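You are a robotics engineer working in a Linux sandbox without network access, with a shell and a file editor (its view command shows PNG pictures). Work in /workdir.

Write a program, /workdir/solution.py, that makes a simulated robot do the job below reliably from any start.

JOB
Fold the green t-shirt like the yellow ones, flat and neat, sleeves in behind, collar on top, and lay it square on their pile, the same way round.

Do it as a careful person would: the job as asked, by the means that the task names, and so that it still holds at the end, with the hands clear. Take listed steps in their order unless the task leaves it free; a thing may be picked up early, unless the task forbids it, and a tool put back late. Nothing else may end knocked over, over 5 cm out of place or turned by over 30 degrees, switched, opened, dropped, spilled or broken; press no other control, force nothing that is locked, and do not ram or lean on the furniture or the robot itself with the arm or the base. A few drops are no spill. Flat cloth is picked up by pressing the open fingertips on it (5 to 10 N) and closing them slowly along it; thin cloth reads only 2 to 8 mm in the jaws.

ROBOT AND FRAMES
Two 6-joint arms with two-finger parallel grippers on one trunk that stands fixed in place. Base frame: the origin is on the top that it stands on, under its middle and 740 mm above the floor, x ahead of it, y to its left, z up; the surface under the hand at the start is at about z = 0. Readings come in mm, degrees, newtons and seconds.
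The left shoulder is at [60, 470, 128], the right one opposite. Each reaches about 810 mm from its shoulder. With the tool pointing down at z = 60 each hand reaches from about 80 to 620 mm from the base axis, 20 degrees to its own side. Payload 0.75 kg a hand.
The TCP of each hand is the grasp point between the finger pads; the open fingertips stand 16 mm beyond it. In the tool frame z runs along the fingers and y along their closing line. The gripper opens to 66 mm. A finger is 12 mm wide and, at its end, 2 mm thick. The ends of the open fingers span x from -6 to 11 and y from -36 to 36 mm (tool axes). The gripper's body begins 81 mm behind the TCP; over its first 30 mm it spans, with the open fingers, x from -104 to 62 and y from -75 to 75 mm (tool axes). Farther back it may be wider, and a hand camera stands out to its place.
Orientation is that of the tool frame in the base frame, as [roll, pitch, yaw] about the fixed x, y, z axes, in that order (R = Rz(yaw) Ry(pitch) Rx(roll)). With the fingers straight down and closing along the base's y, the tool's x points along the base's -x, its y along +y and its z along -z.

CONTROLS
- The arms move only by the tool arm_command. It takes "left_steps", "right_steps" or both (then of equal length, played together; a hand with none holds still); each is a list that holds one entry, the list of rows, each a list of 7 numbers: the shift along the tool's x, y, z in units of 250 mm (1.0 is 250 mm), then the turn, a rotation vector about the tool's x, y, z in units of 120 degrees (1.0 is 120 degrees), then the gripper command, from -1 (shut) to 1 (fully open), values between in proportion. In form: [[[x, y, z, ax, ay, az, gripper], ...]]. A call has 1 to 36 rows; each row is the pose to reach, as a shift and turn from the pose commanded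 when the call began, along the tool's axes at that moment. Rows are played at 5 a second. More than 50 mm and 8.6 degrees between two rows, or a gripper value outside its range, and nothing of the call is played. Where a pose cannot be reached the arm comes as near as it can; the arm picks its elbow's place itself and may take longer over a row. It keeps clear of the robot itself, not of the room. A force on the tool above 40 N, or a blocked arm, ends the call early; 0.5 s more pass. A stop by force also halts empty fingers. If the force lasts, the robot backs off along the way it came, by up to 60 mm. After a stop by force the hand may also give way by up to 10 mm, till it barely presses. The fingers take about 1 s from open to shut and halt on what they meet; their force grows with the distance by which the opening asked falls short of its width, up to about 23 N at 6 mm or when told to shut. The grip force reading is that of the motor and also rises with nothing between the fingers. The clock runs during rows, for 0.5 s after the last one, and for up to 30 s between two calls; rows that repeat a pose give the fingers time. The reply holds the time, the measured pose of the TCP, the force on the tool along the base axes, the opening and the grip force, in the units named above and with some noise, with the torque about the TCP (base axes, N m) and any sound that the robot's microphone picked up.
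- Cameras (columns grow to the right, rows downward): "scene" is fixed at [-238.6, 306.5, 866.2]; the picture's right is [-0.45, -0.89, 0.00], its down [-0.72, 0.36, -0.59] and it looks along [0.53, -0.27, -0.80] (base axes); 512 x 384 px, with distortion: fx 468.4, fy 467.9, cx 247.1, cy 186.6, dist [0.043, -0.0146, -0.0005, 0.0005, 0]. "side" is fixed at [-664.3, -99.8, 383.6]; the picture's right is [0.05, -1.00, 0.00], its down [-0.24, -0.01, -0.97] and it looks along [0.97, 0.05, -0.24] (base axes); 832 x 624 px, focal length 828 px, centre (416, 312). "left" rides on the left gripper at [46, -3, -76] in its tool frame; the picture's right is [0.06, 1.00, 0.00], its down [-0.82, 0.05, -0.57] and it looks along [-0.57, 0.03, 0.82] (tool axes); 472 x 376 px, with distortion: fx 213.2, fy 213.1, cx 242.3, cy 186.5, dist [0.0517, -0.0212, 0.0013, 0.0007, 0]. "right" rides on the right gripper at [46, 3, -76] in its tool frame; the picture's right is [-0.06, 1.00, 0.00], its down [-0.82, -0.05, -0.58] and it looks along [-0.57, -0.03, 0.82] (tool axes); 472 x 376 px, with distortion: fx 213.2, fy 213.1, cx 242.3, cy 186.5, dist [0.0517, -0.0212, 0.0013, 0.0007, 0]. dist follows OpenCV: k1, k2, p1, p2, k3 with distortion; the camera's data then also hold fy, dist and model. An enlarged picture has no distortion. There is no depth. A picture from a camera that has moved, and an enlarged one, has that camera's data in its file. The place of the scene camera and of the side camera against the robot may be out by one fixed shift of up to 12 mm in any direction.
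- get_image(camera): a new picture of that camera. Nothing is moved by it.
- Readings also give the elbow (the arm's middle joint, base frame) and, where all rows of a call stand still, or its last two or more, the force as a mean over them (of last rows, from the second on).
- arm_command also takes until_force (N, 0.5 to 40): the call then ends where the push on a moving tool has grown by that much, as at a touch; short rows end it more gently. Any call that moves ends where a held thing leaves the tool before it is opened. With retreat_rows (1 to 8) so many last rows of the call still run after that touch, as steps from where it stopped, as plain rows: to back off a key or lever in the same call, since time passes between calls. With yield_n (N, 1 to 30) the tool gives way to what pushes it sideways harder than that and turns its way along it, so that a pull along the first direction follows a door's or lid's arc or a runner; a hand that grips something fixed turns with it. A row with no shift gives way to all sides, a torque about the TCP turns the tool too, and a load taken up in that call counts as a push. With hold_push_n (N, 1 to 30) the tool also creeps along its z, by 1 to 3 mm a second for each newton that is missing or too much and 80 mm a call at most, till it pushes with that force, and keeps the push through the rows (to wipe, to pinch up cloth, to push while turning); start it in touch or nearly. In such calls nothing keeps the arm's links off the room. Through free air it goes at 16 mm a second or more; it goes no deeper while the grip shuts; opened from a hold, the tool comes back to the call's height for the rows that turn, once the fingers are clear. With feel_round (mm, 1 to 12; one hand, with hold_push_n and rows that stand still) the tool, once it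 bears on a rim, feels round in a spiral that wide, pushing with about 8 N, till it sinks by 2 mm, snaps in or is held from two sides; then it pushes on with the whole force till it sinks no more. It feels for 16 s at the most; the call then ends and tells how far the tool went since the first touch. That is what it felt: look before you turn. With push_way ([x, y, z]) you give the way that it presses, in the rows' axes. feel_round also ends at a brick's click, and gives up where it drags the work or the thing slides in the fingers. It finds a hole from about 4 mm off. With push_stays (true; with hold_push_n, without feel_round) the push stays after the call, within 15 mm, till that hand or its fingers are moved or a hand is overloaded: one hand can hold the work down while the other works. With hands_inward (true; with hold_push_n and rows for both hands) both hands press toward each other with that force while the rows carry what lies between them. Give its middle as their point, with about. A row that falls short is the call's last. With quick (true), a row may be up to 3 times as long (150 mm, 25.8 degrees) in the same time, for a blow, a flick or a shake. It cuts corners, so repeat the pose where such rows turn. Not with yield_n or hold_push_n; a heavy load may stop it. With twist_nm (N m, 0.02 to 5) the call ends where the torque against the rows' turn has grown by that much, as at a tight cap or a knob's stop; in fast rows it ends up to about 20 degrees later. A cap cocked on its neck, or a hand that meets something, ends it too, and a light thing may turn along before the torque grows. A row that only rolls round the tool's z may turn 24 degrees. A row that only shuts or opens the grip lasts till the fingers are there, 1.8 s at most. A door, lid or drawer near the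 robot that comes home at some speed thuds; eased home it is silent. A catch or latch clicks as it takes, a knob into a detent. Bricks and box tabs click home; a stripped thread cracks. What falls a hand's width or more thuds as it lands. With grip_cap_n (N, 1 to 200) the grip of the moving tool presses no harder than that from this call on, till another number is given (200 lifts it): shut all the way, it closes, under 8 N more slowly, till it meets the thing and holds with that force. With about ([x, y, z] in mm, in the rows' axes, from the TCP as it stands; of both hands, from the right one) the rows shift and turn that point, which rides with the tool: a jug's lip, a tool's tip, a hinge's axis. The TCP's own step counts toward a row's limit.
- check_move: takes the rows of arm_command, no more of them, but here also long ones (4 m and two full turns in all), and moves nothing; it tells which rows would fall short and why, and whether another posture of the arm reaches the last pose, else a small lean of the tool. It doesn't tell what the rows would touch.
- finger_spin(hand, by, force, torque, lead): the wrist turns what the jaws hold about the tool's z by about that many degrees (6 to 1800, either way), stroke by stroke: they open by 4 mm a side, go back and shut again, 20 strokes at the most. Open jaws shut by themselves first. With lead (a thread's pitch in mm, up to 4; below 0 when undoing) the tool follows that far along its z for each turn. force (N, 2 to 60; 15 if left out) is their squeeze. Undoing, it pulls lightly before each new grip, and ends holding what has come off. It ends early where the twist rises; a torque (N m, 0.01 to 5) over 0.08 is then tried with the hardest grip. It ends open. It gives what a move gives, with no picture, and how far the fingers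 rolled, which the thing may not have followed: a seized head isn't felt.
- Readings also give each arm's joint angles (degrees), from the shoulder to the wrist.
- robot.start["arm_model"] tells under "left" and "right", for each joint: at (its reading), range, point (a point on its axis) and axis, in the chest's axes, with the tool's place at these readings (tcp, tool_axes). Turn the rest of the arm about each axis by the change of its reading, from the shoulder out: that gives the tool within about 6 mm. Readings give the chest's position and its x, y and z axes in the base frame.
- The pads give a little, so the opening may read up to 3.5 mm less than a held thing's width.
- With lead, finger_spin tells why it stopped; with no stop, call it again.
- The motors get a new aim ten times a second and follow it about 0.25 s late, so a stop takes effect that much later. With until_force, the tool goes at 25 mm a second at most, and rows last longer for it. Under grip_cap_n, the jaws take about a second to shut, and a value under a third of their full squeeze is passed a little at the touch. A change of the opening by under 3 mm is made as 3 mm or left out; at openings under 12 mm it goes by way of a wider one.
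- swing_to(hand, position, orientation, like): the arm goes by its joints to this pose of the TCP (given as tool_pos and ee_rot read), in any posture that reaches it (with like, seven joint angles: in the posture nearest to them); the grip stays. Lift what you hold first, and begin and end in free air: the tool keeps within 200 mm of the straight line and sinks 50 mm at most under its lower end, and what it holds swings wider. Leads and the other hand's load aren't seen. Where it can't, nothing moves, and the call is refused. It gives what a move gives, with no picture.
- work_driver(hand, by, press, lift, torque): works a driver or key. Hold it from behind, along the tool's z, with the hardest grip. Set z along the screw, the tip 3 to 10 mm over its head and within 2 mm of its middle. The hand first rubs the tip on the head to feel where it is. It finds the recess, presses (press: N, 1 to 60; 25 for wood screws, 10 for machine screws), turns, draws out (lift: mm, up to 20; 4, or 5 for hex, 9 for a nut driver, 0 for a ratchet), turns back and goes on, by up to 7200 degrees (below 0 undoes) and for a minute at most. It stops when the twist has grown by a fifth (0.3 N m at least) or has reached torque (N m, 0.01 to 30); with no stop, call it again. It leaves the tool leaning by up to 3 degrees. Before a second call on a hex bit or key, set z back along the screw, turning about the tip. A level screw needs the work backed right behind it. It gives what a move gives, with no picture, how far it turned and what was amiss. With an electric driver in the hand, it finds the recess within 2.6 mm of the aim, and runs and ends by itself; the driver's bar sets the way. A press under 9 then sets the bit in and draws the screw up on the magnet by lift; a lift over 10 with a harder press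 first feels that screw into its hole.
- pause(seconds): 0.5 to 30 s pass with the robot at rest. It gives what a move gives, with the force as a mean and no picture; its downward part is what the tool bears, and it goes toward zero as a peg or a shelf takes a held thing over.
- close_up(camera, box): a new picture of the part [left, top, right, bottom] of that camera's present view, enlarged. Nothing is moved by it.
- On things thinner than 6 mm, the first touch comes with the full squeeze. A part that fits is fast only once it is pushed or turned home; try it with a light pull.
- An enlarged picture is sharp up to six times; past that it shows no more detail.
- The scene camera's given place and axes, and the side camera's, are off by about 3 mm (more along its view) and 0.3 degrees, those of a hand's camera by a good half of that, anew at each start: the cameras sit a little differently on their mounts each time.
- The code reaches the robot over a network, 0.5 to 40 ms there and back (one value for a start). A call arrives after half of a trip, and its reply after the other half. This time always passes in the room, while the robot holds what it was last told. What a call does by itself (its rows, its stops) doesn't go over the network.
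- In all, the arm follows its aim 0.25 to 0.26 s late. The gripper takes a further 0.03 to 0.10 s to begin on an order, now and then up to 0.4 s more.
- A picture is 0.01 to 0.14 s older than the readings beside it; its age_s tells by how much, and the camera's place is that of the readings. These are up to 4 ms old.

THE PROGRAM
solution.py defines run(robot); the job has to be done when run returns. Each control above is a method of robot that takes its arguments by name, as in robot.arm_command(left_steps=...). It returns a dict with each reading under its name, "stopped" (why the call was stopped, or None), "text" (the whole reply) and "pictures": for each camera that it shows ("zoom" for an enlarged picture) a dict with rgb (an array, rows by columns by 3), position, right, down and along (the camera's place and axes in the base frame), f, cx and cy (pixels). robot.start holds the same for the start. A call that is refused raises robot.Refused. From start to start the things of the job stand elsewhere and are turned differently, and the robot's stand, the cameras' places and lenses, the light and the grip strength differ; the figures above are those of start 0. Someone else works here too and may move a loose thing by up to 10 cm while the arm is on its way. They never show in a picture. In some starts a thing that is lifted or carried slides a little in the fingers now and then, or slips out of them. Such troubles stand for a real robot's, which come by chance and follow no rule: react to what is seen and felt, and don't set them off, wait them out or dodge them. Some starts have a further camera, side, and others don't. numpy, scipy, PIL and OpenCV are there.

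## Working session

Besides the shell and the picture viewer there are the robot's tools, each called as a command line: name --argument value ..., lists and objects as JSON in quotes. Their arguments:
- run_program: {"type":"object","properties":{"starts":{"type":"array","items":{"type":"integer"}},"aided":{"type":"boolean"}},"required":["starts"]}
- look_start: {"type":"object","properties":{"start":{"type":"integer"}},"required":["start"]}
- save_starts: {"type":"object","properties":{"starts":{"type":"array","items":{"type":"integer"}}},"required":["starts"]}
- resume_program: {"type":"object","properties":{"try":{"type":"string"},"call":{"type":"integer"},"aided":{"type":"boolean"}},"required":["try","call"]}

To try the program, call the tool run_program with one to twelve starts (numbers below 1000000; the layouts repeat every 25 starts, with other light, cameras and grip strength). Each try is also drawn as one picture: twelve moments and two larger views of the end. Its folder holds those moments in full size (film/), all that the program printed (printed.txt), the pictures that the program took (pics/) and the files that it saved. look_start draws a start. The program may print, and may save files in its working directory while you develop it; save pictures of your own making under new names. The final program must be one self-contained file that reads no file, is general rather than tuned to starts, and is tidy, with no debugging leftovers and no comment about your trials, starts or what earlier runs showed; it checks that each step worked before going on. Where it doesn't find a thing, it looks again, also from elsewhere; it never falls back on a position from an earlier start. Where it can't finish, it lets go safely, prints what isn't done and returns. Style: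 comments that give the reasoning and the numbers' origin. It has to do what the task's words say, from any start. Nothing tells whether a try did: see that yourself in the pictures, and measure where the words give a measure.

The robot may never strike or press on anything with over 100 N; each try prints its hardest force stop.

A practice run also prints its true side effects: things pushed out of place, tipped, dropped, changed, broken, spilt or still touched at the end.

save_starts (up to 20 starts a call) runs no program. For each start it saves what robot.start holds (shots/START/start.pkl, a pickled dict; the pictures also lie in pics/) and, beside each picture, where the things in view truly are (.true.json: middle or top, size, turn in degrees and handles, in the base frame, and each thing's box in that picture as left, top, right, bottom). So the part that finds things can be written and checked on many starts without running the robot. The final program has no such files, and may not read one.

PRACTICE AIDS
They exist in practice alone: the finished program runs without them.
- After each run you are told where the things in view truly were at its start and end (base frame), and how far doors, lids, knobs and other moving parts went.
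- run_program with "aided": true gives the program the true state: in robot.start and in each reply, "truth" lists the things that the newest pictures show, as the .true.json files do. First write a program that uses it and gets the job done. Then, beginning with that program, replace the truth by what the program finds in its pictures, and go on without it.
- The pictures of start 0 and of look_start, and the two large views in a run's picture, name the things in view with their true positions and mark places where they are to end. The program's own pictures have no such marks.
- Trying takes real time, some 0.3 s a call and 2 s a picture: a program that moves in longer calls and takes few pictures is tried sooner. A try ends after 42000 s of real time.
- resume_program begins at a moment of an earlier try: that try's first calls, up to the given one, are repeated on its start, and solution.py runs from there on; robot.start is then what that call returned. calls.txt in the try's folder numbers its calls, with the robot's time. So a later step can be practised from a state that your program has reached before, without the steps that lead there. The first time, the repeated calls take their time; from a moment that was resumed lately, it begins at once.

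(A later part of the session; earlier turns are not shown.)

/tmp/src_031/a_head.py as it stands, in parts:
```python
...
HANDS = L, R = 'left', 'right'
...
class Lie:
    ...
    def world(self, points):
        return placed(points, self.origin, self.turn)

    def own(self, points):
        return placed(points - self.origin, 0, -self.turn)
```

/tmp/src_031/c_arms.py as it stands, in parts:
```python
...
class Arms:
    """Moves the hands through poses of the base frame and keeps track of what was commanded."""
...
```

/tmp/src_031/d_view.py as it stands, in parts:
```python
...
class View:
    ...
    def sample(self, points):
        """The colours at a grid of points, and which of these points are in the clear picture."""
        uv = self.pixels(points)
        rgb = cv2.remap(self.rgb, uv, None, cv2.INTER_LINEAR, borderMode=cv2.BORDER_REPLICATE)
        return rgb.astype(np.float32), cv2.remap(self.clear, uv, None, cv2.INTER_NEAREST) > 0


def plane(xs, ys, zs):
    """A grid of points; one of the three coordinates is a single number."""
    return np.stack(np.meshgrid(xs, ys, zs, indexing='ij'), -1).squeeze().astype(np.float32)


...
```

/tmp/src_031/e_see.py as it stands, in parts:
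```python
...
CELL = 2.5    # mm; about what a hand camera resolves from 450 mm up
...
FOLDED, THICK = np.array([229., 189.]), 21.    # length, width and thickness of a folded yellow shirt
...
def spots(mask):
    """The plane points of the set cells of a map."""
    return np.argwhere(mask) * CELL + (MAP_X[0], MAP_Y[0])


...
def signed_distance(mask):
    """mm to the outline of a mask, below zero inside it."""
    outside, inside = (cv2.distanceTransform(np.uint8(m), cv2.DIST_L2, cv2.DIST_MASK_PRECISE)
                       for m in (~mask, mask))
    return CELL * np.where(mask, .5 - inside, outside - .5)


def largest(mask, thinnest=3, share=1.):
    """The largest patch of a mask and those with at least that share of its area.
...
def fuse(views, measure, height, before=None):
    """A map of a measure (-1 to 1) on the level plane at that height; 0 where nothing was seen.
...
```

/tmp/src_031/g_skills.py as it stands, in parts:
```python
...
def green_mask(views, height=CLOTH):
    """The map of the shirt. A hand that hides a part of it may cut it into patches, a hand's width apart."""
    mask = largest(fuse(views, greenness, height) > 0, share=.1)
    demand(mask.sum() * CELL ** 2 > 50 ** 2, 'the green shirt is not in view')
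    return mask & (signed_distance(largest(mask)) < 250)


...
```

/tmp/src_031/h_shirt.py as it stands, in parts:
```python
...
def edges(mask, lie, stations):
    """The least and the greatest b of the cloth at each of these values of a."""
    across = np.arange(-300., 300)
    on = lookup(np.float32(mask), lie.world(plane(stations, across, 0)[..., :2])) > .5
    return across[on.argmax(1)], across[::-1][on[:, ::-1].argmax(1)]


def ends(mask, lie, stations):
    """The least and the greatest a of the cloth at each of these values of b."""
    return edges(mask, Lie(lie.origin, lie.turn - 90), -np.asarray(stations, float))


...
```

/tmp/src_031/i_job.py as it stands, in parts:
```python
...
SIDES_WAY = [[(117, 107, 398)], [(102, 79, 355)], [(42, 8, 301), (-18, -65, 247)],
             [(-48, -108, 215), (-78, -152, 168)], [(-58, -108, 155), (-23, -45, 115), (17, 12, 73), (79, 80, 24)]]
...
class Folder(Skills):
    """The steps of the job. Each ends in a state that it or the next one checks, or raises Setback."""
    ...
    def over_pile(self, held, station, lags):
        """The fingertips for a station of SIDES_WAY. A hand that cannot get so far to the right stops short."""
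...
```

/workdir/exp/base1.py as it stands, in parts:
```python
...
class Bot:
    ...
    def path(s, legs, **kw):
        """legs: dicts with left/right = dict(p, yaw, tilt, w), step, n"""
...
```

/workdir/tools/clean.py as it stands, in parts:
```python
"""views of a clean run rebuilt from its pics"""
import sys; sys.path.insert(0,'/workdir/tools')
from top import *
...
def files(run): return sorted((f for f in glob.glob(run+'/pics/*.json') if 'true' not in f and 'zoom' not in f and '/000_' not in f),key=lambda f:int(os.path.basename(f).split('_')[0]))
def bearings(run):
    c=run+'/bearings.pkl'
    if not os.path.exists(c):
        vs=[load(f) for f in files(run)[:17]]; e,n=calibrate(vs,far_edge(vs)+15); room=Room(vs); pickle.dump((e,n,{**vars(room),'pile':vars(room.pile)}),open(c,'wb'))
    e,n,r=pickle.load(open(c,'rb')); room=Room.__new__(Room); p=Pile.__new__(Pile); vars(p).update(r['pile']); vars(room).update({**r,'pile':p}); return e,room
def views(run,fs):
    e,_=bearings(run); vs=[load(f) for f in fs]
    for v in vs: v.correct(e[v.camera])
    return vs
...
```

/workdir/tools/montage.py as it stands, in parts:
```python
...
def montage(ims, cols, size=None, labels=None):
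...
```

View /workdir/view/sheet.jpg

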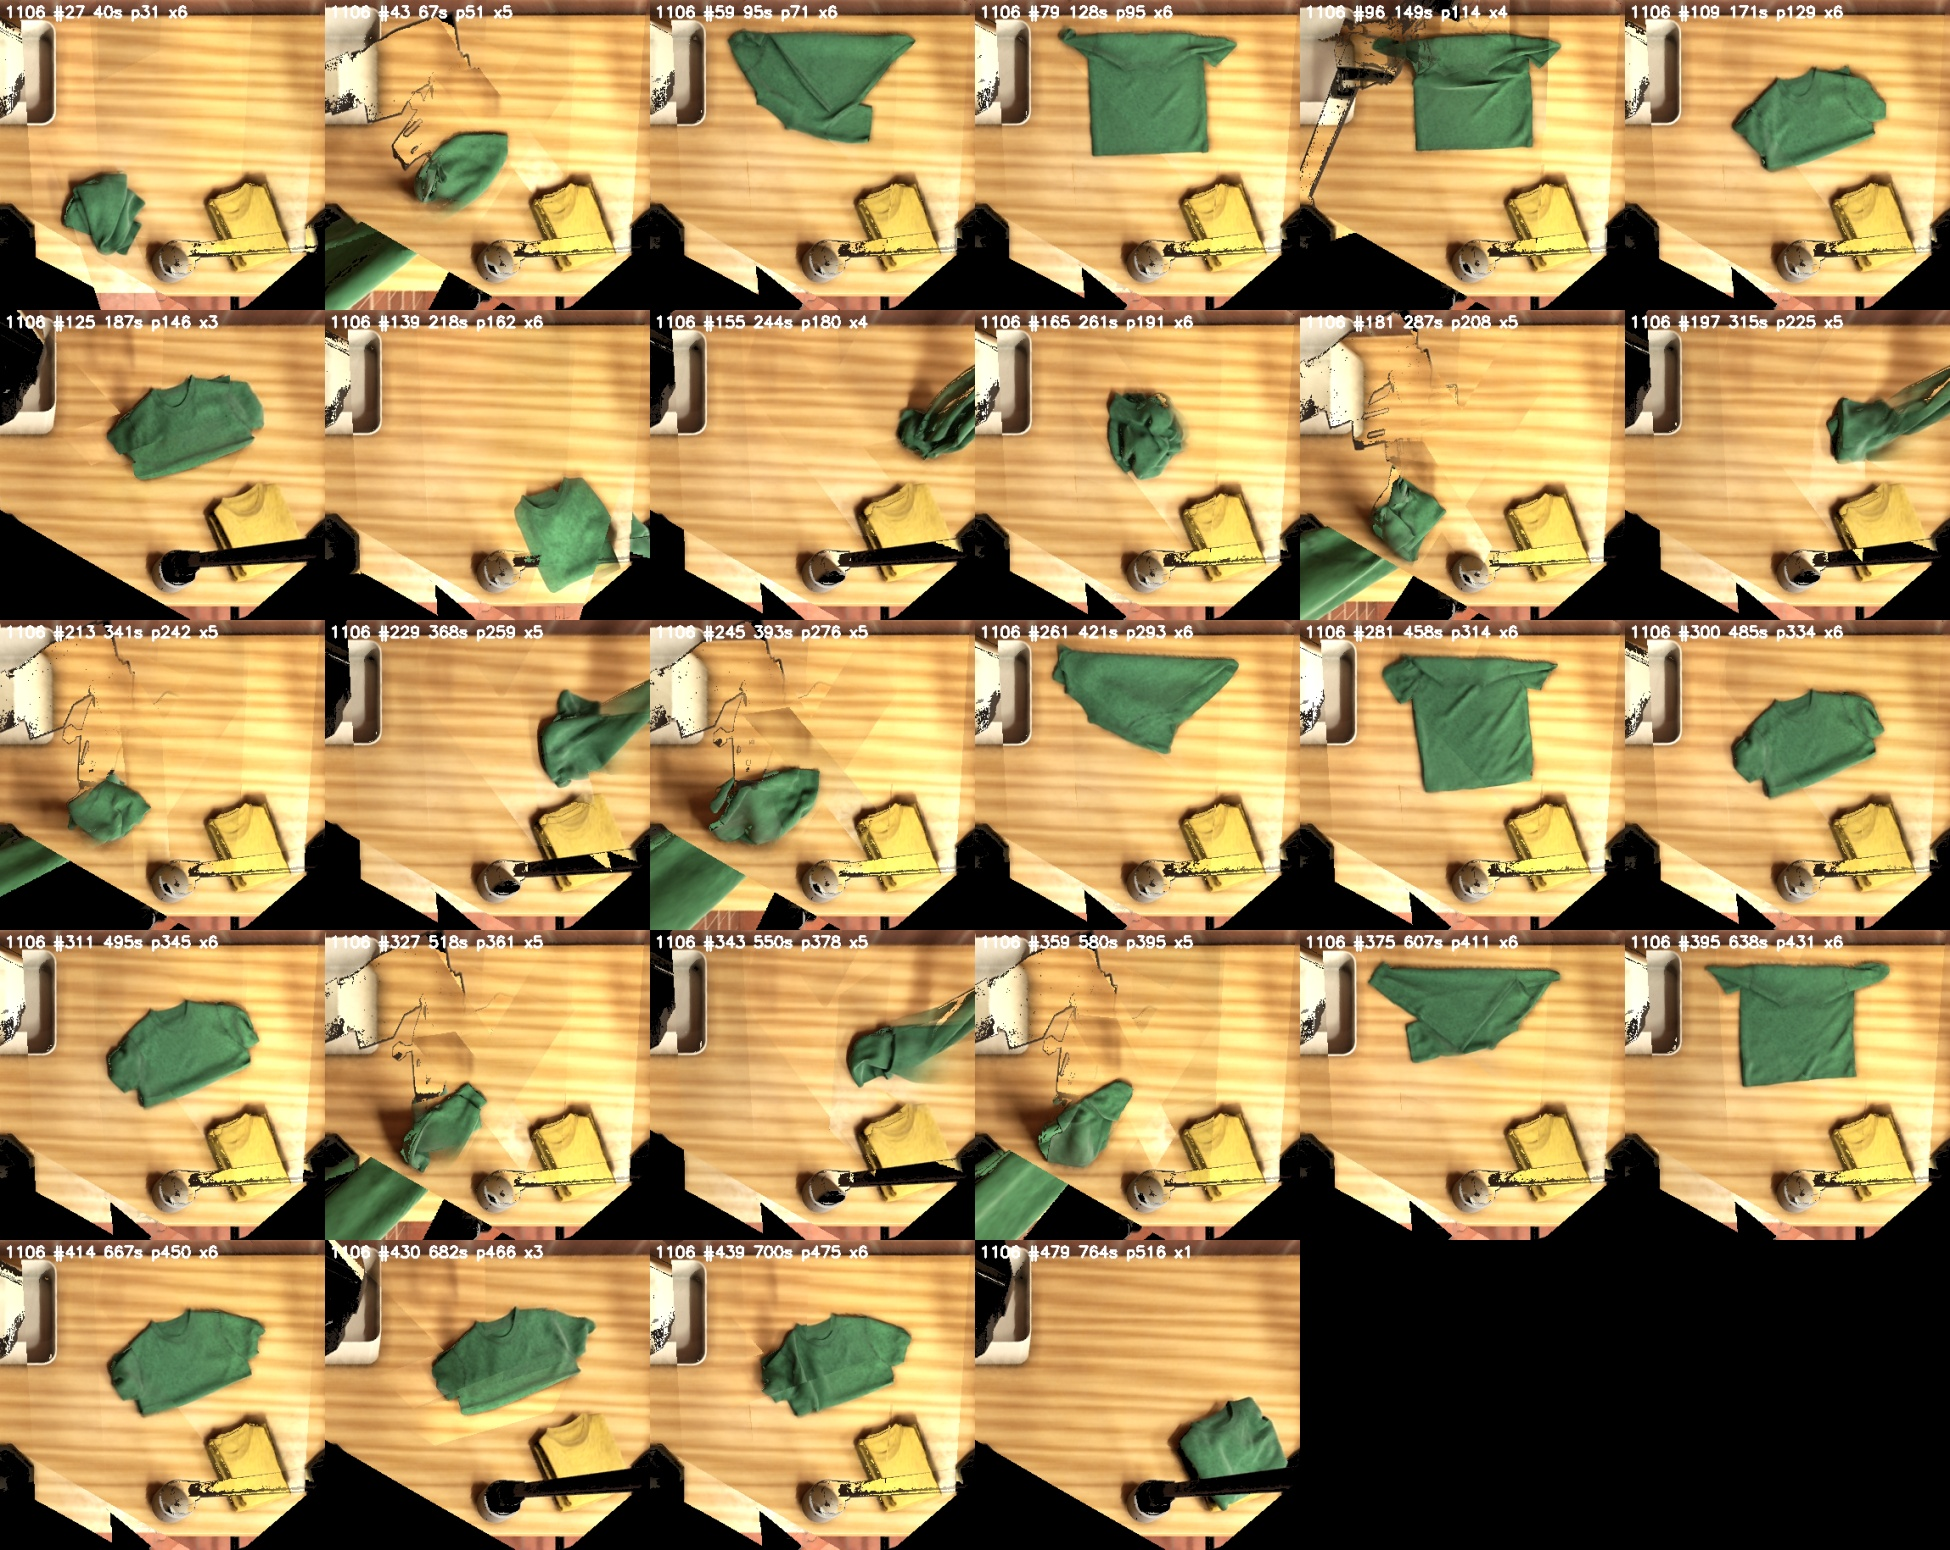

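```bash
cd /workdir; sed -n '128,140p' runs/031_start1106/calls.txt | cut -c1-260; echo; sed -n '48,58p' runs/031_start1102/calls.txt | cut -c1-260; echo; grep -h -i 'stopp\|limit\|left the' runs/031_start*/calls.txt | cut -c1-220 | head -30
cat > tools/cearly.py <<'E'
"""cearly.py START:lastpic ...: an earlier packet of a clean run"""
import sys; sys.path.insert(0,'/workdir/tools')
from clean import *
ims=[]
for a in sys.argv[2:]:
    S,n=map(int,a.split(':')); run=f'/workdir/runs/{sys.argv[1]}_start{S}'
    e,room=bearings(run); p=room.pile
    fs=[f for f in files(run) if int(os.path.basename(f).split('_')[0])<=n][-3:]
    vs=[v for v in views(run,fs) if v.camera in HANDS]
    mask=largest(green_mask(vs,p.top+.6*THICK)); low,high=(f(p.own(spots(mask)),0) for f in(np.min,np.max))
    right,left=np.median(edges(mask,p,np.arange(-.4,.31,.05)*FOLDED[0]),1); near=np.median(ends(mask,p,np.arange(-.4,.41,.05)*FOLDED[1])[0])
    yellow=largest((fuse(vs,yellowness,p.top-THICK/3)>0)&(room.to_pile<70),9)
    print(S,n,'size',high-low,'off',np.r_[low+FOLDED/2,high-FOLDED/2],f'near {near:.0f} right {right:.0f} left {left:.0f} fill {mask.sum()*CELL**2/np.prod(high-low):.3f} yellow {signed_distance(mask)[yellow].max() if yellow.any() else 0:.0f}')
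    ax=np.arange(168,-168,-.7); g=plane(ax,ax,58); g[...,:2]=p.world(g[...,:2]); tot=0;W=1e-30
    for v in vs:
        rgb,seen=v.sample(g); ray=g-np.float32(v.pos); f2=(ray*ray).sum(-1); w=seen*np.float64(ray[...,2]**4/f2**3*1e5)**6; tot=tot+w[...,None]*rgb; W=W+w
    im=np.uint8(np.clip(tot/W[...,None]*1.25,0,255))[...,::-1].copy()
    for m,c in((0,(0,0,255)),(25,(255,255,255))): cv2.rectangle(im,(int((168-94.5-m)/.7),int((168-114.5-m)/.7)),(int((168+94.5+m)/.7),int((168+114.5+m)/.7)),c,1)
    cv2.putText(im,a,(8,24),0,.7,(255,255,255),2); ims.append(im)
cv2.imwrite('/workdir/view/sheet.jpg',montage(ims,3,(480,480)))
E
python3 tools/cearly.py 031 1109:185 1103:178 1103:999 1106:999 1119:999 1116:999
```

```text
128 191.8 s get_image
129 193.7 s arm_command
130 195.4 s arm_command
131 199.2 s arm_command
132 203.3 s arm_command
133 204.7 s arm_command
134 206.9 s arm_command
135 208.7 s arm_command
136 211.9 s arm_command
137 213.8 s arm_command
138 218.2 s arm_command
139 218.2 s get_image
140 218.2 s get_image

48 71.6 s get_image
49 74.7 s arm_command
50 74.7 s get_image
51 76.5 s arm_command
52 78.3 s arm_command
53 81.0 s arm_command
54 82.2 s arm_command
55 83.9 s arm_command
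56 86.7 s arm_command
57 91.0 s arm_command
58 92.7 s arm_command

1109 185 size [247. 211.] off [ -4. -14.  14.   8.] near -104 right -106 left 99 fill 0.848 yellow 0
1103 178 size [240. 216.] off [  4. -25.  15.   2.] near -102 right -104 left 95 fill 0.839 yellow 0
1103 999 size [231. 210.] off [  7. -15.   9.   5.] near -96 right -106 left 97 fill 0.870 yellow 0
1106 999 size [248. 209.] off [-2. -3. 16. 17.] near -102 right -93 left 109 fill 0.842 yellow 0
1119 999 size [223. 195.] off [ 8. -4.  2.  2.] near -97 right -93 left 95 fill 0.889 yellow 26
1116 999 size [244. 210.] off [ -7. -10.   9.  11.] near -113 right -99 left 100 fill 0.864 yellow 0
```

View /workdir/view/sheet.jpg

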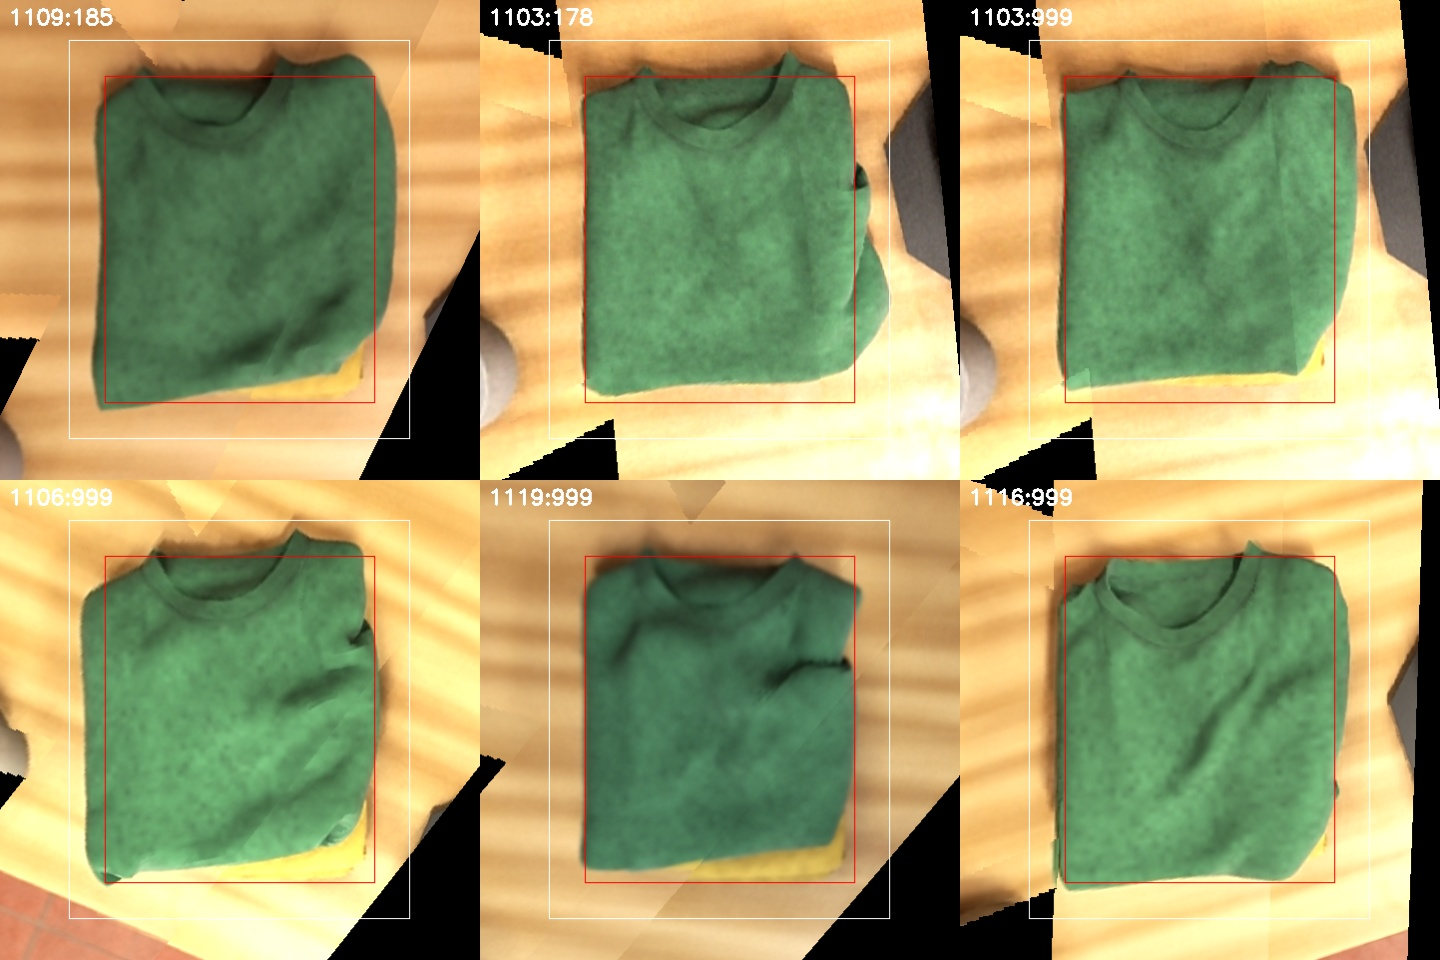

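```bash
cd /workdir; cat > tools/cshort.py <<'E'
"""cshort.py RUN: how far each hand gets along SIDES_WAY at each start"""
import sys; sys.path.insert(0,'/workdir/tools')
from clean import *
for run in sorted(glob.glob(f'/workdir/runs/{sys.argv[1]}_start*')):
    e,room=bearings(run); f=Folder.__new__(Folder); a=Arms.__new__(Arms); a.offsets={h:e[h][6:] for h in HANDS}; f.arms=a; f.room=room; p=room.pile
    held={L:378-316.5+6,R:234-316.5-6}; out=[]
    for leg in SIDES_WAY[2:]:
        for st in leg:
            t=f.over_pile(held,st,dict.fromkeys(HANDS,0)); out.append('%3.0f/%3.0f'%tuple(p.own(t[h][:2])[1]-b for h,b in zip(HANDS,st)))
    print(run[-4:],p.origin,'%4.0f'%p.turn,' '.join(out))
E
python3 tools/cshort.py 031; python3 - <<'E'
import re,glob
for f in sorted(glob.glob('/workdir/runs/029_start*/calls.txt')): print(f[-14:-10], open(f).read().strip().split('\n')[-1].split()[1], end='; ')
E
```

```text
1101 [ 127. -240.]   26  -0/  0   0/  0  -0/  0   0/ 24  -0/  0  -0/  0   0/ -0   0/ -0
1102 [ 189. -240.]   -9  -0/  0   0/  0  -0/ -0  12/  0  -0/  0   0/ -0   0/  0   0/ -0
1103 [  69. -235.]  -12  -0/  0  -0/  0   0/  0   0/  0   0/  0   0/  0   0/ -0  -0/ -0
1106 [ 112. -212.]   23  -0/  0   0/  0  -0/ -0   0/  0   0/ -0   0/  0  -0/  0   0/ -0
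1109 [ 168. -239.]   -3  -0/  0  -0/  0  -0/  0   6/  6   0/ -0  -0/  0   0/ -0   0/  0
1110 [ 198. -135.]    9  -0/ -0  -0/  0   0/  0   0/  0   0/  0   0/ -0   0/ -0  -0/ -0
1112 [ 178. -199.]  -15   0/  0  -0/ -0  -0/  0   0/  0   0/ -0   0/ -0  -0/ -0   0/  0
1114 [ 202. -200.]    0   0/  0   0/  0   0/  0   0/  0   0/  0   0/  0   0/  0   0/  0
1116 [ 131. -234.]  -18   0/  0   0/  0   0/ -0   0/ -0   0/ -0   0/  0  -0/  0   0/  0
1119 [ 211. -244.]    3   0/ -0   0/  0  -0/  0  18/  0   0/  0  -0/  0  -0/  0   0/  0
1122 [ 208. -216.]   24  -0/ -0  -0/ -0   0/  0  -0/  0   0/  0  -0/  0   0/ -0   0/  0
1124 [ 230. -156.]   25  -0/  0   0/  0  -0/ -0  -0/  0  -0/  0   0/ -0  -0/  0   0/  0
1000 250.1; 1004 243.7; 1009 760.1; 1010 352.7; 1011 244.8; 1013 240.5; 1014 658.2; 1015 264.6; 1017 269.8; 1018 519.4; 1020 268.2; 1021 266.5; 
```

```bash
cd /workdir; ls runs/031_start1106/film | tail -4; python3 - <<'E'
import cv2, numpy as np
ims=[]
for s in (1103,1106,1119,1122):
    im=cv2.imread(f'runs/031_start{s}/film.png'); h,w=im.shape[:2]; print(im.shape)
    c=im[int(h*.58):].copy(); c=cv2.resize(c,(1500,int(1500*c.shape[0]/w))); cv2.putText(c,str(s),(10,60),0,1.2,(255,255,255),3); ims.append(c)
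cv2.imwrite('view/sheet.jpg',np.vstack(ims))
E
cmp solution.py runs/031_start1122/solution.py && echo identical; grep -n -i 'open(\|pickle\|truth\|\bstart [0-9]\|trial\|earlier run\|debug' solution.py
```

```text
08_518s.png
09_580s.png
10_682s.png
11_764s.png
(1000, 1280, 3)
(1000, 1280, 3)
(1000, 1280, 3)
(1000, 1280, 3)
identical
```

View /workdir/view/sheet.jpg

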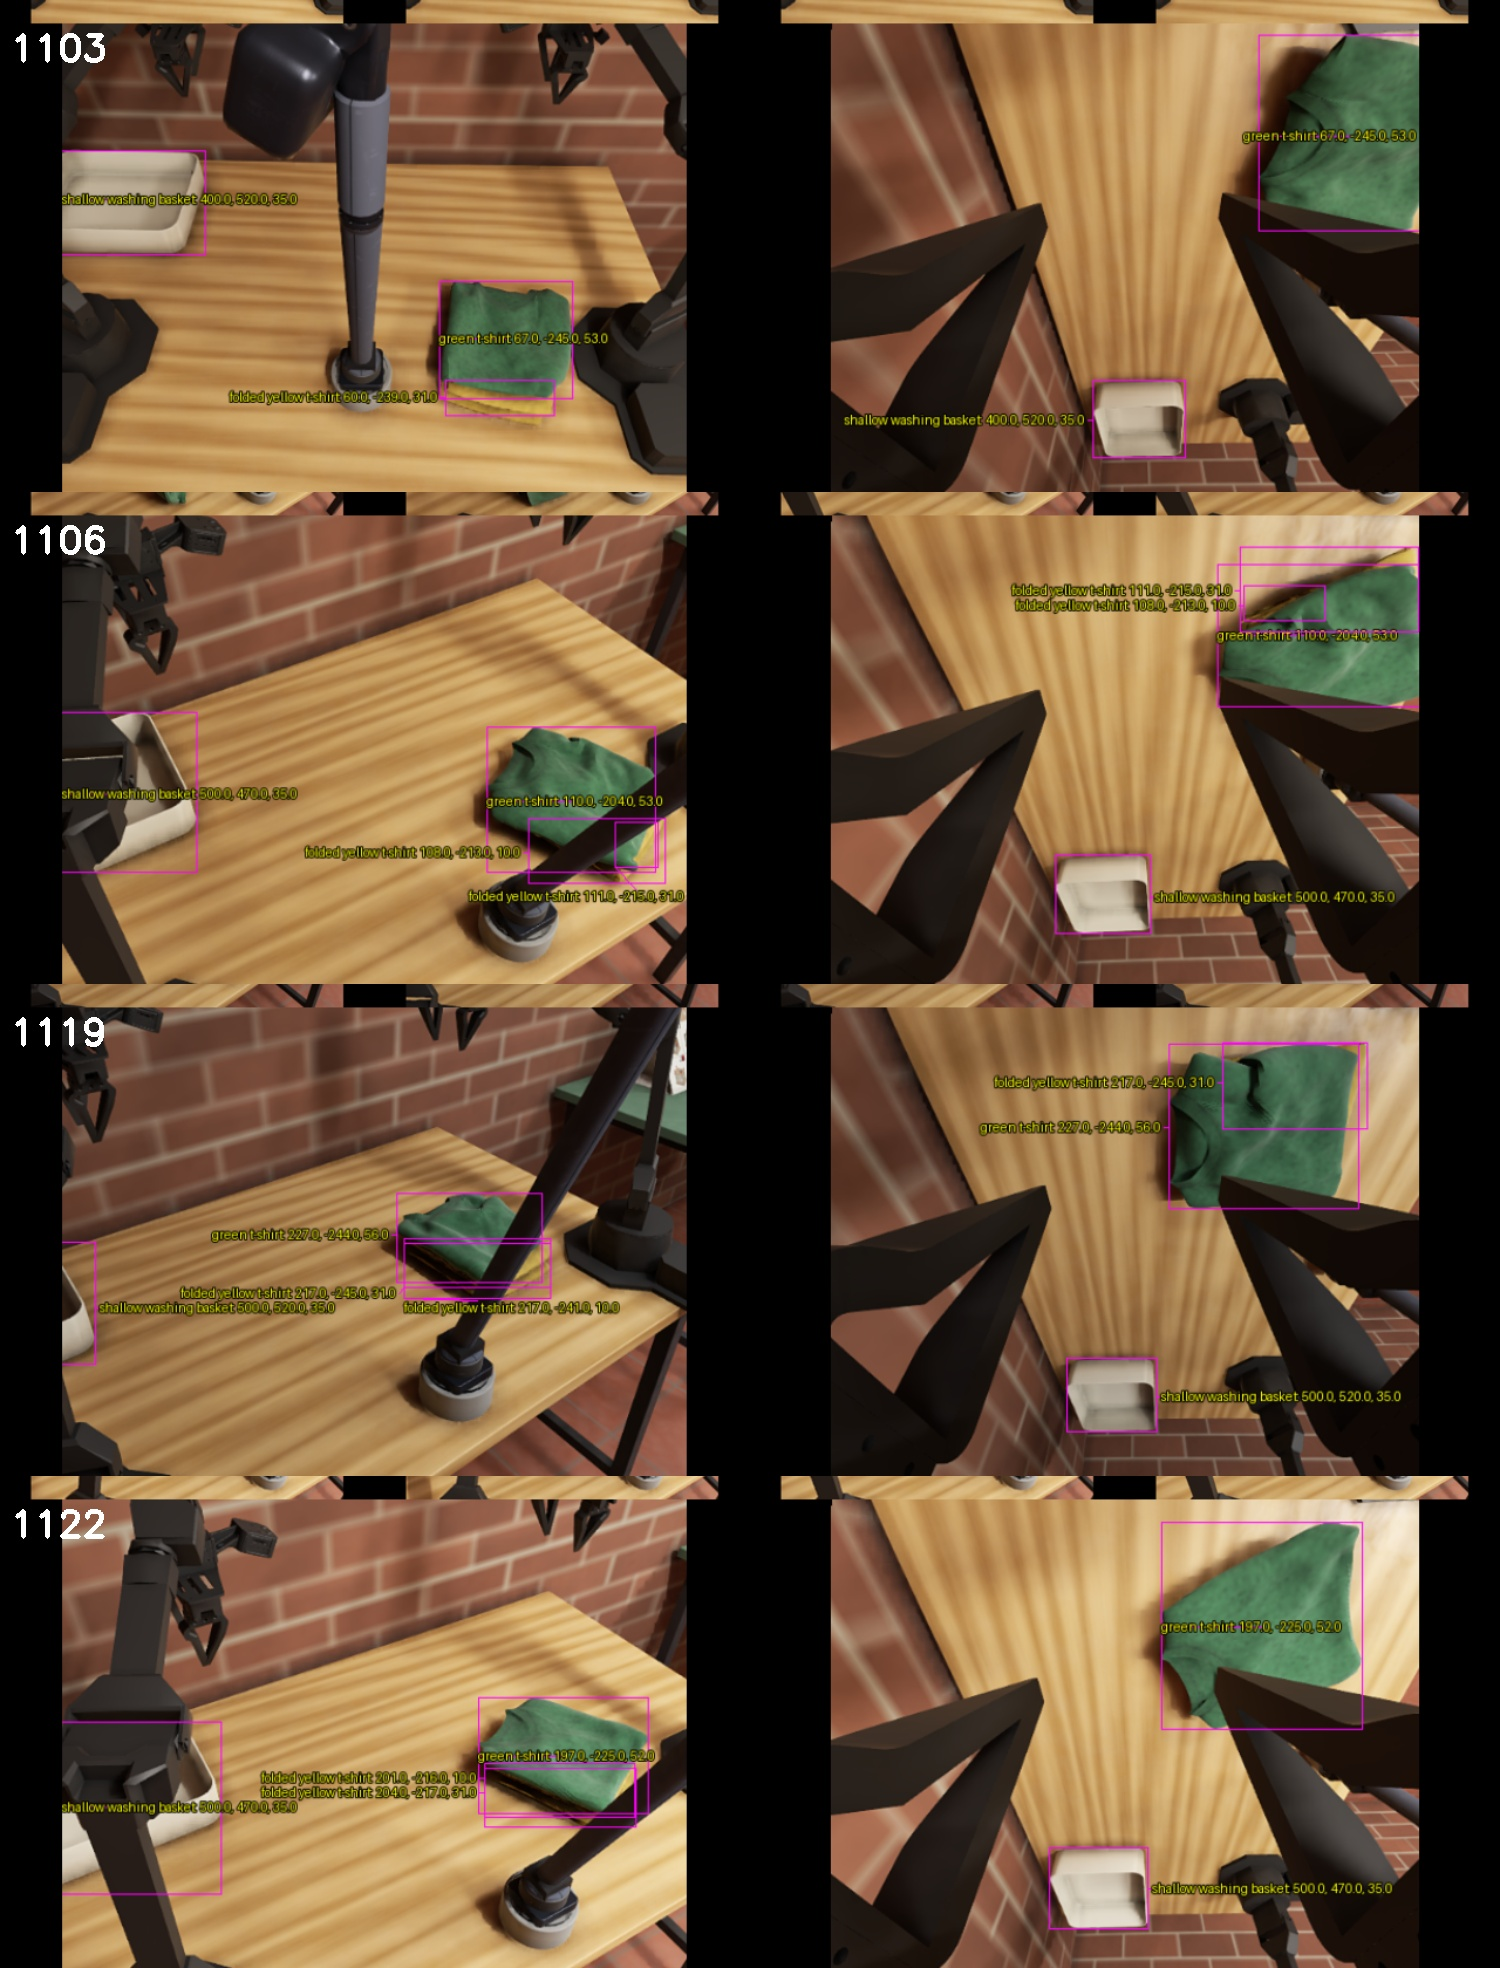

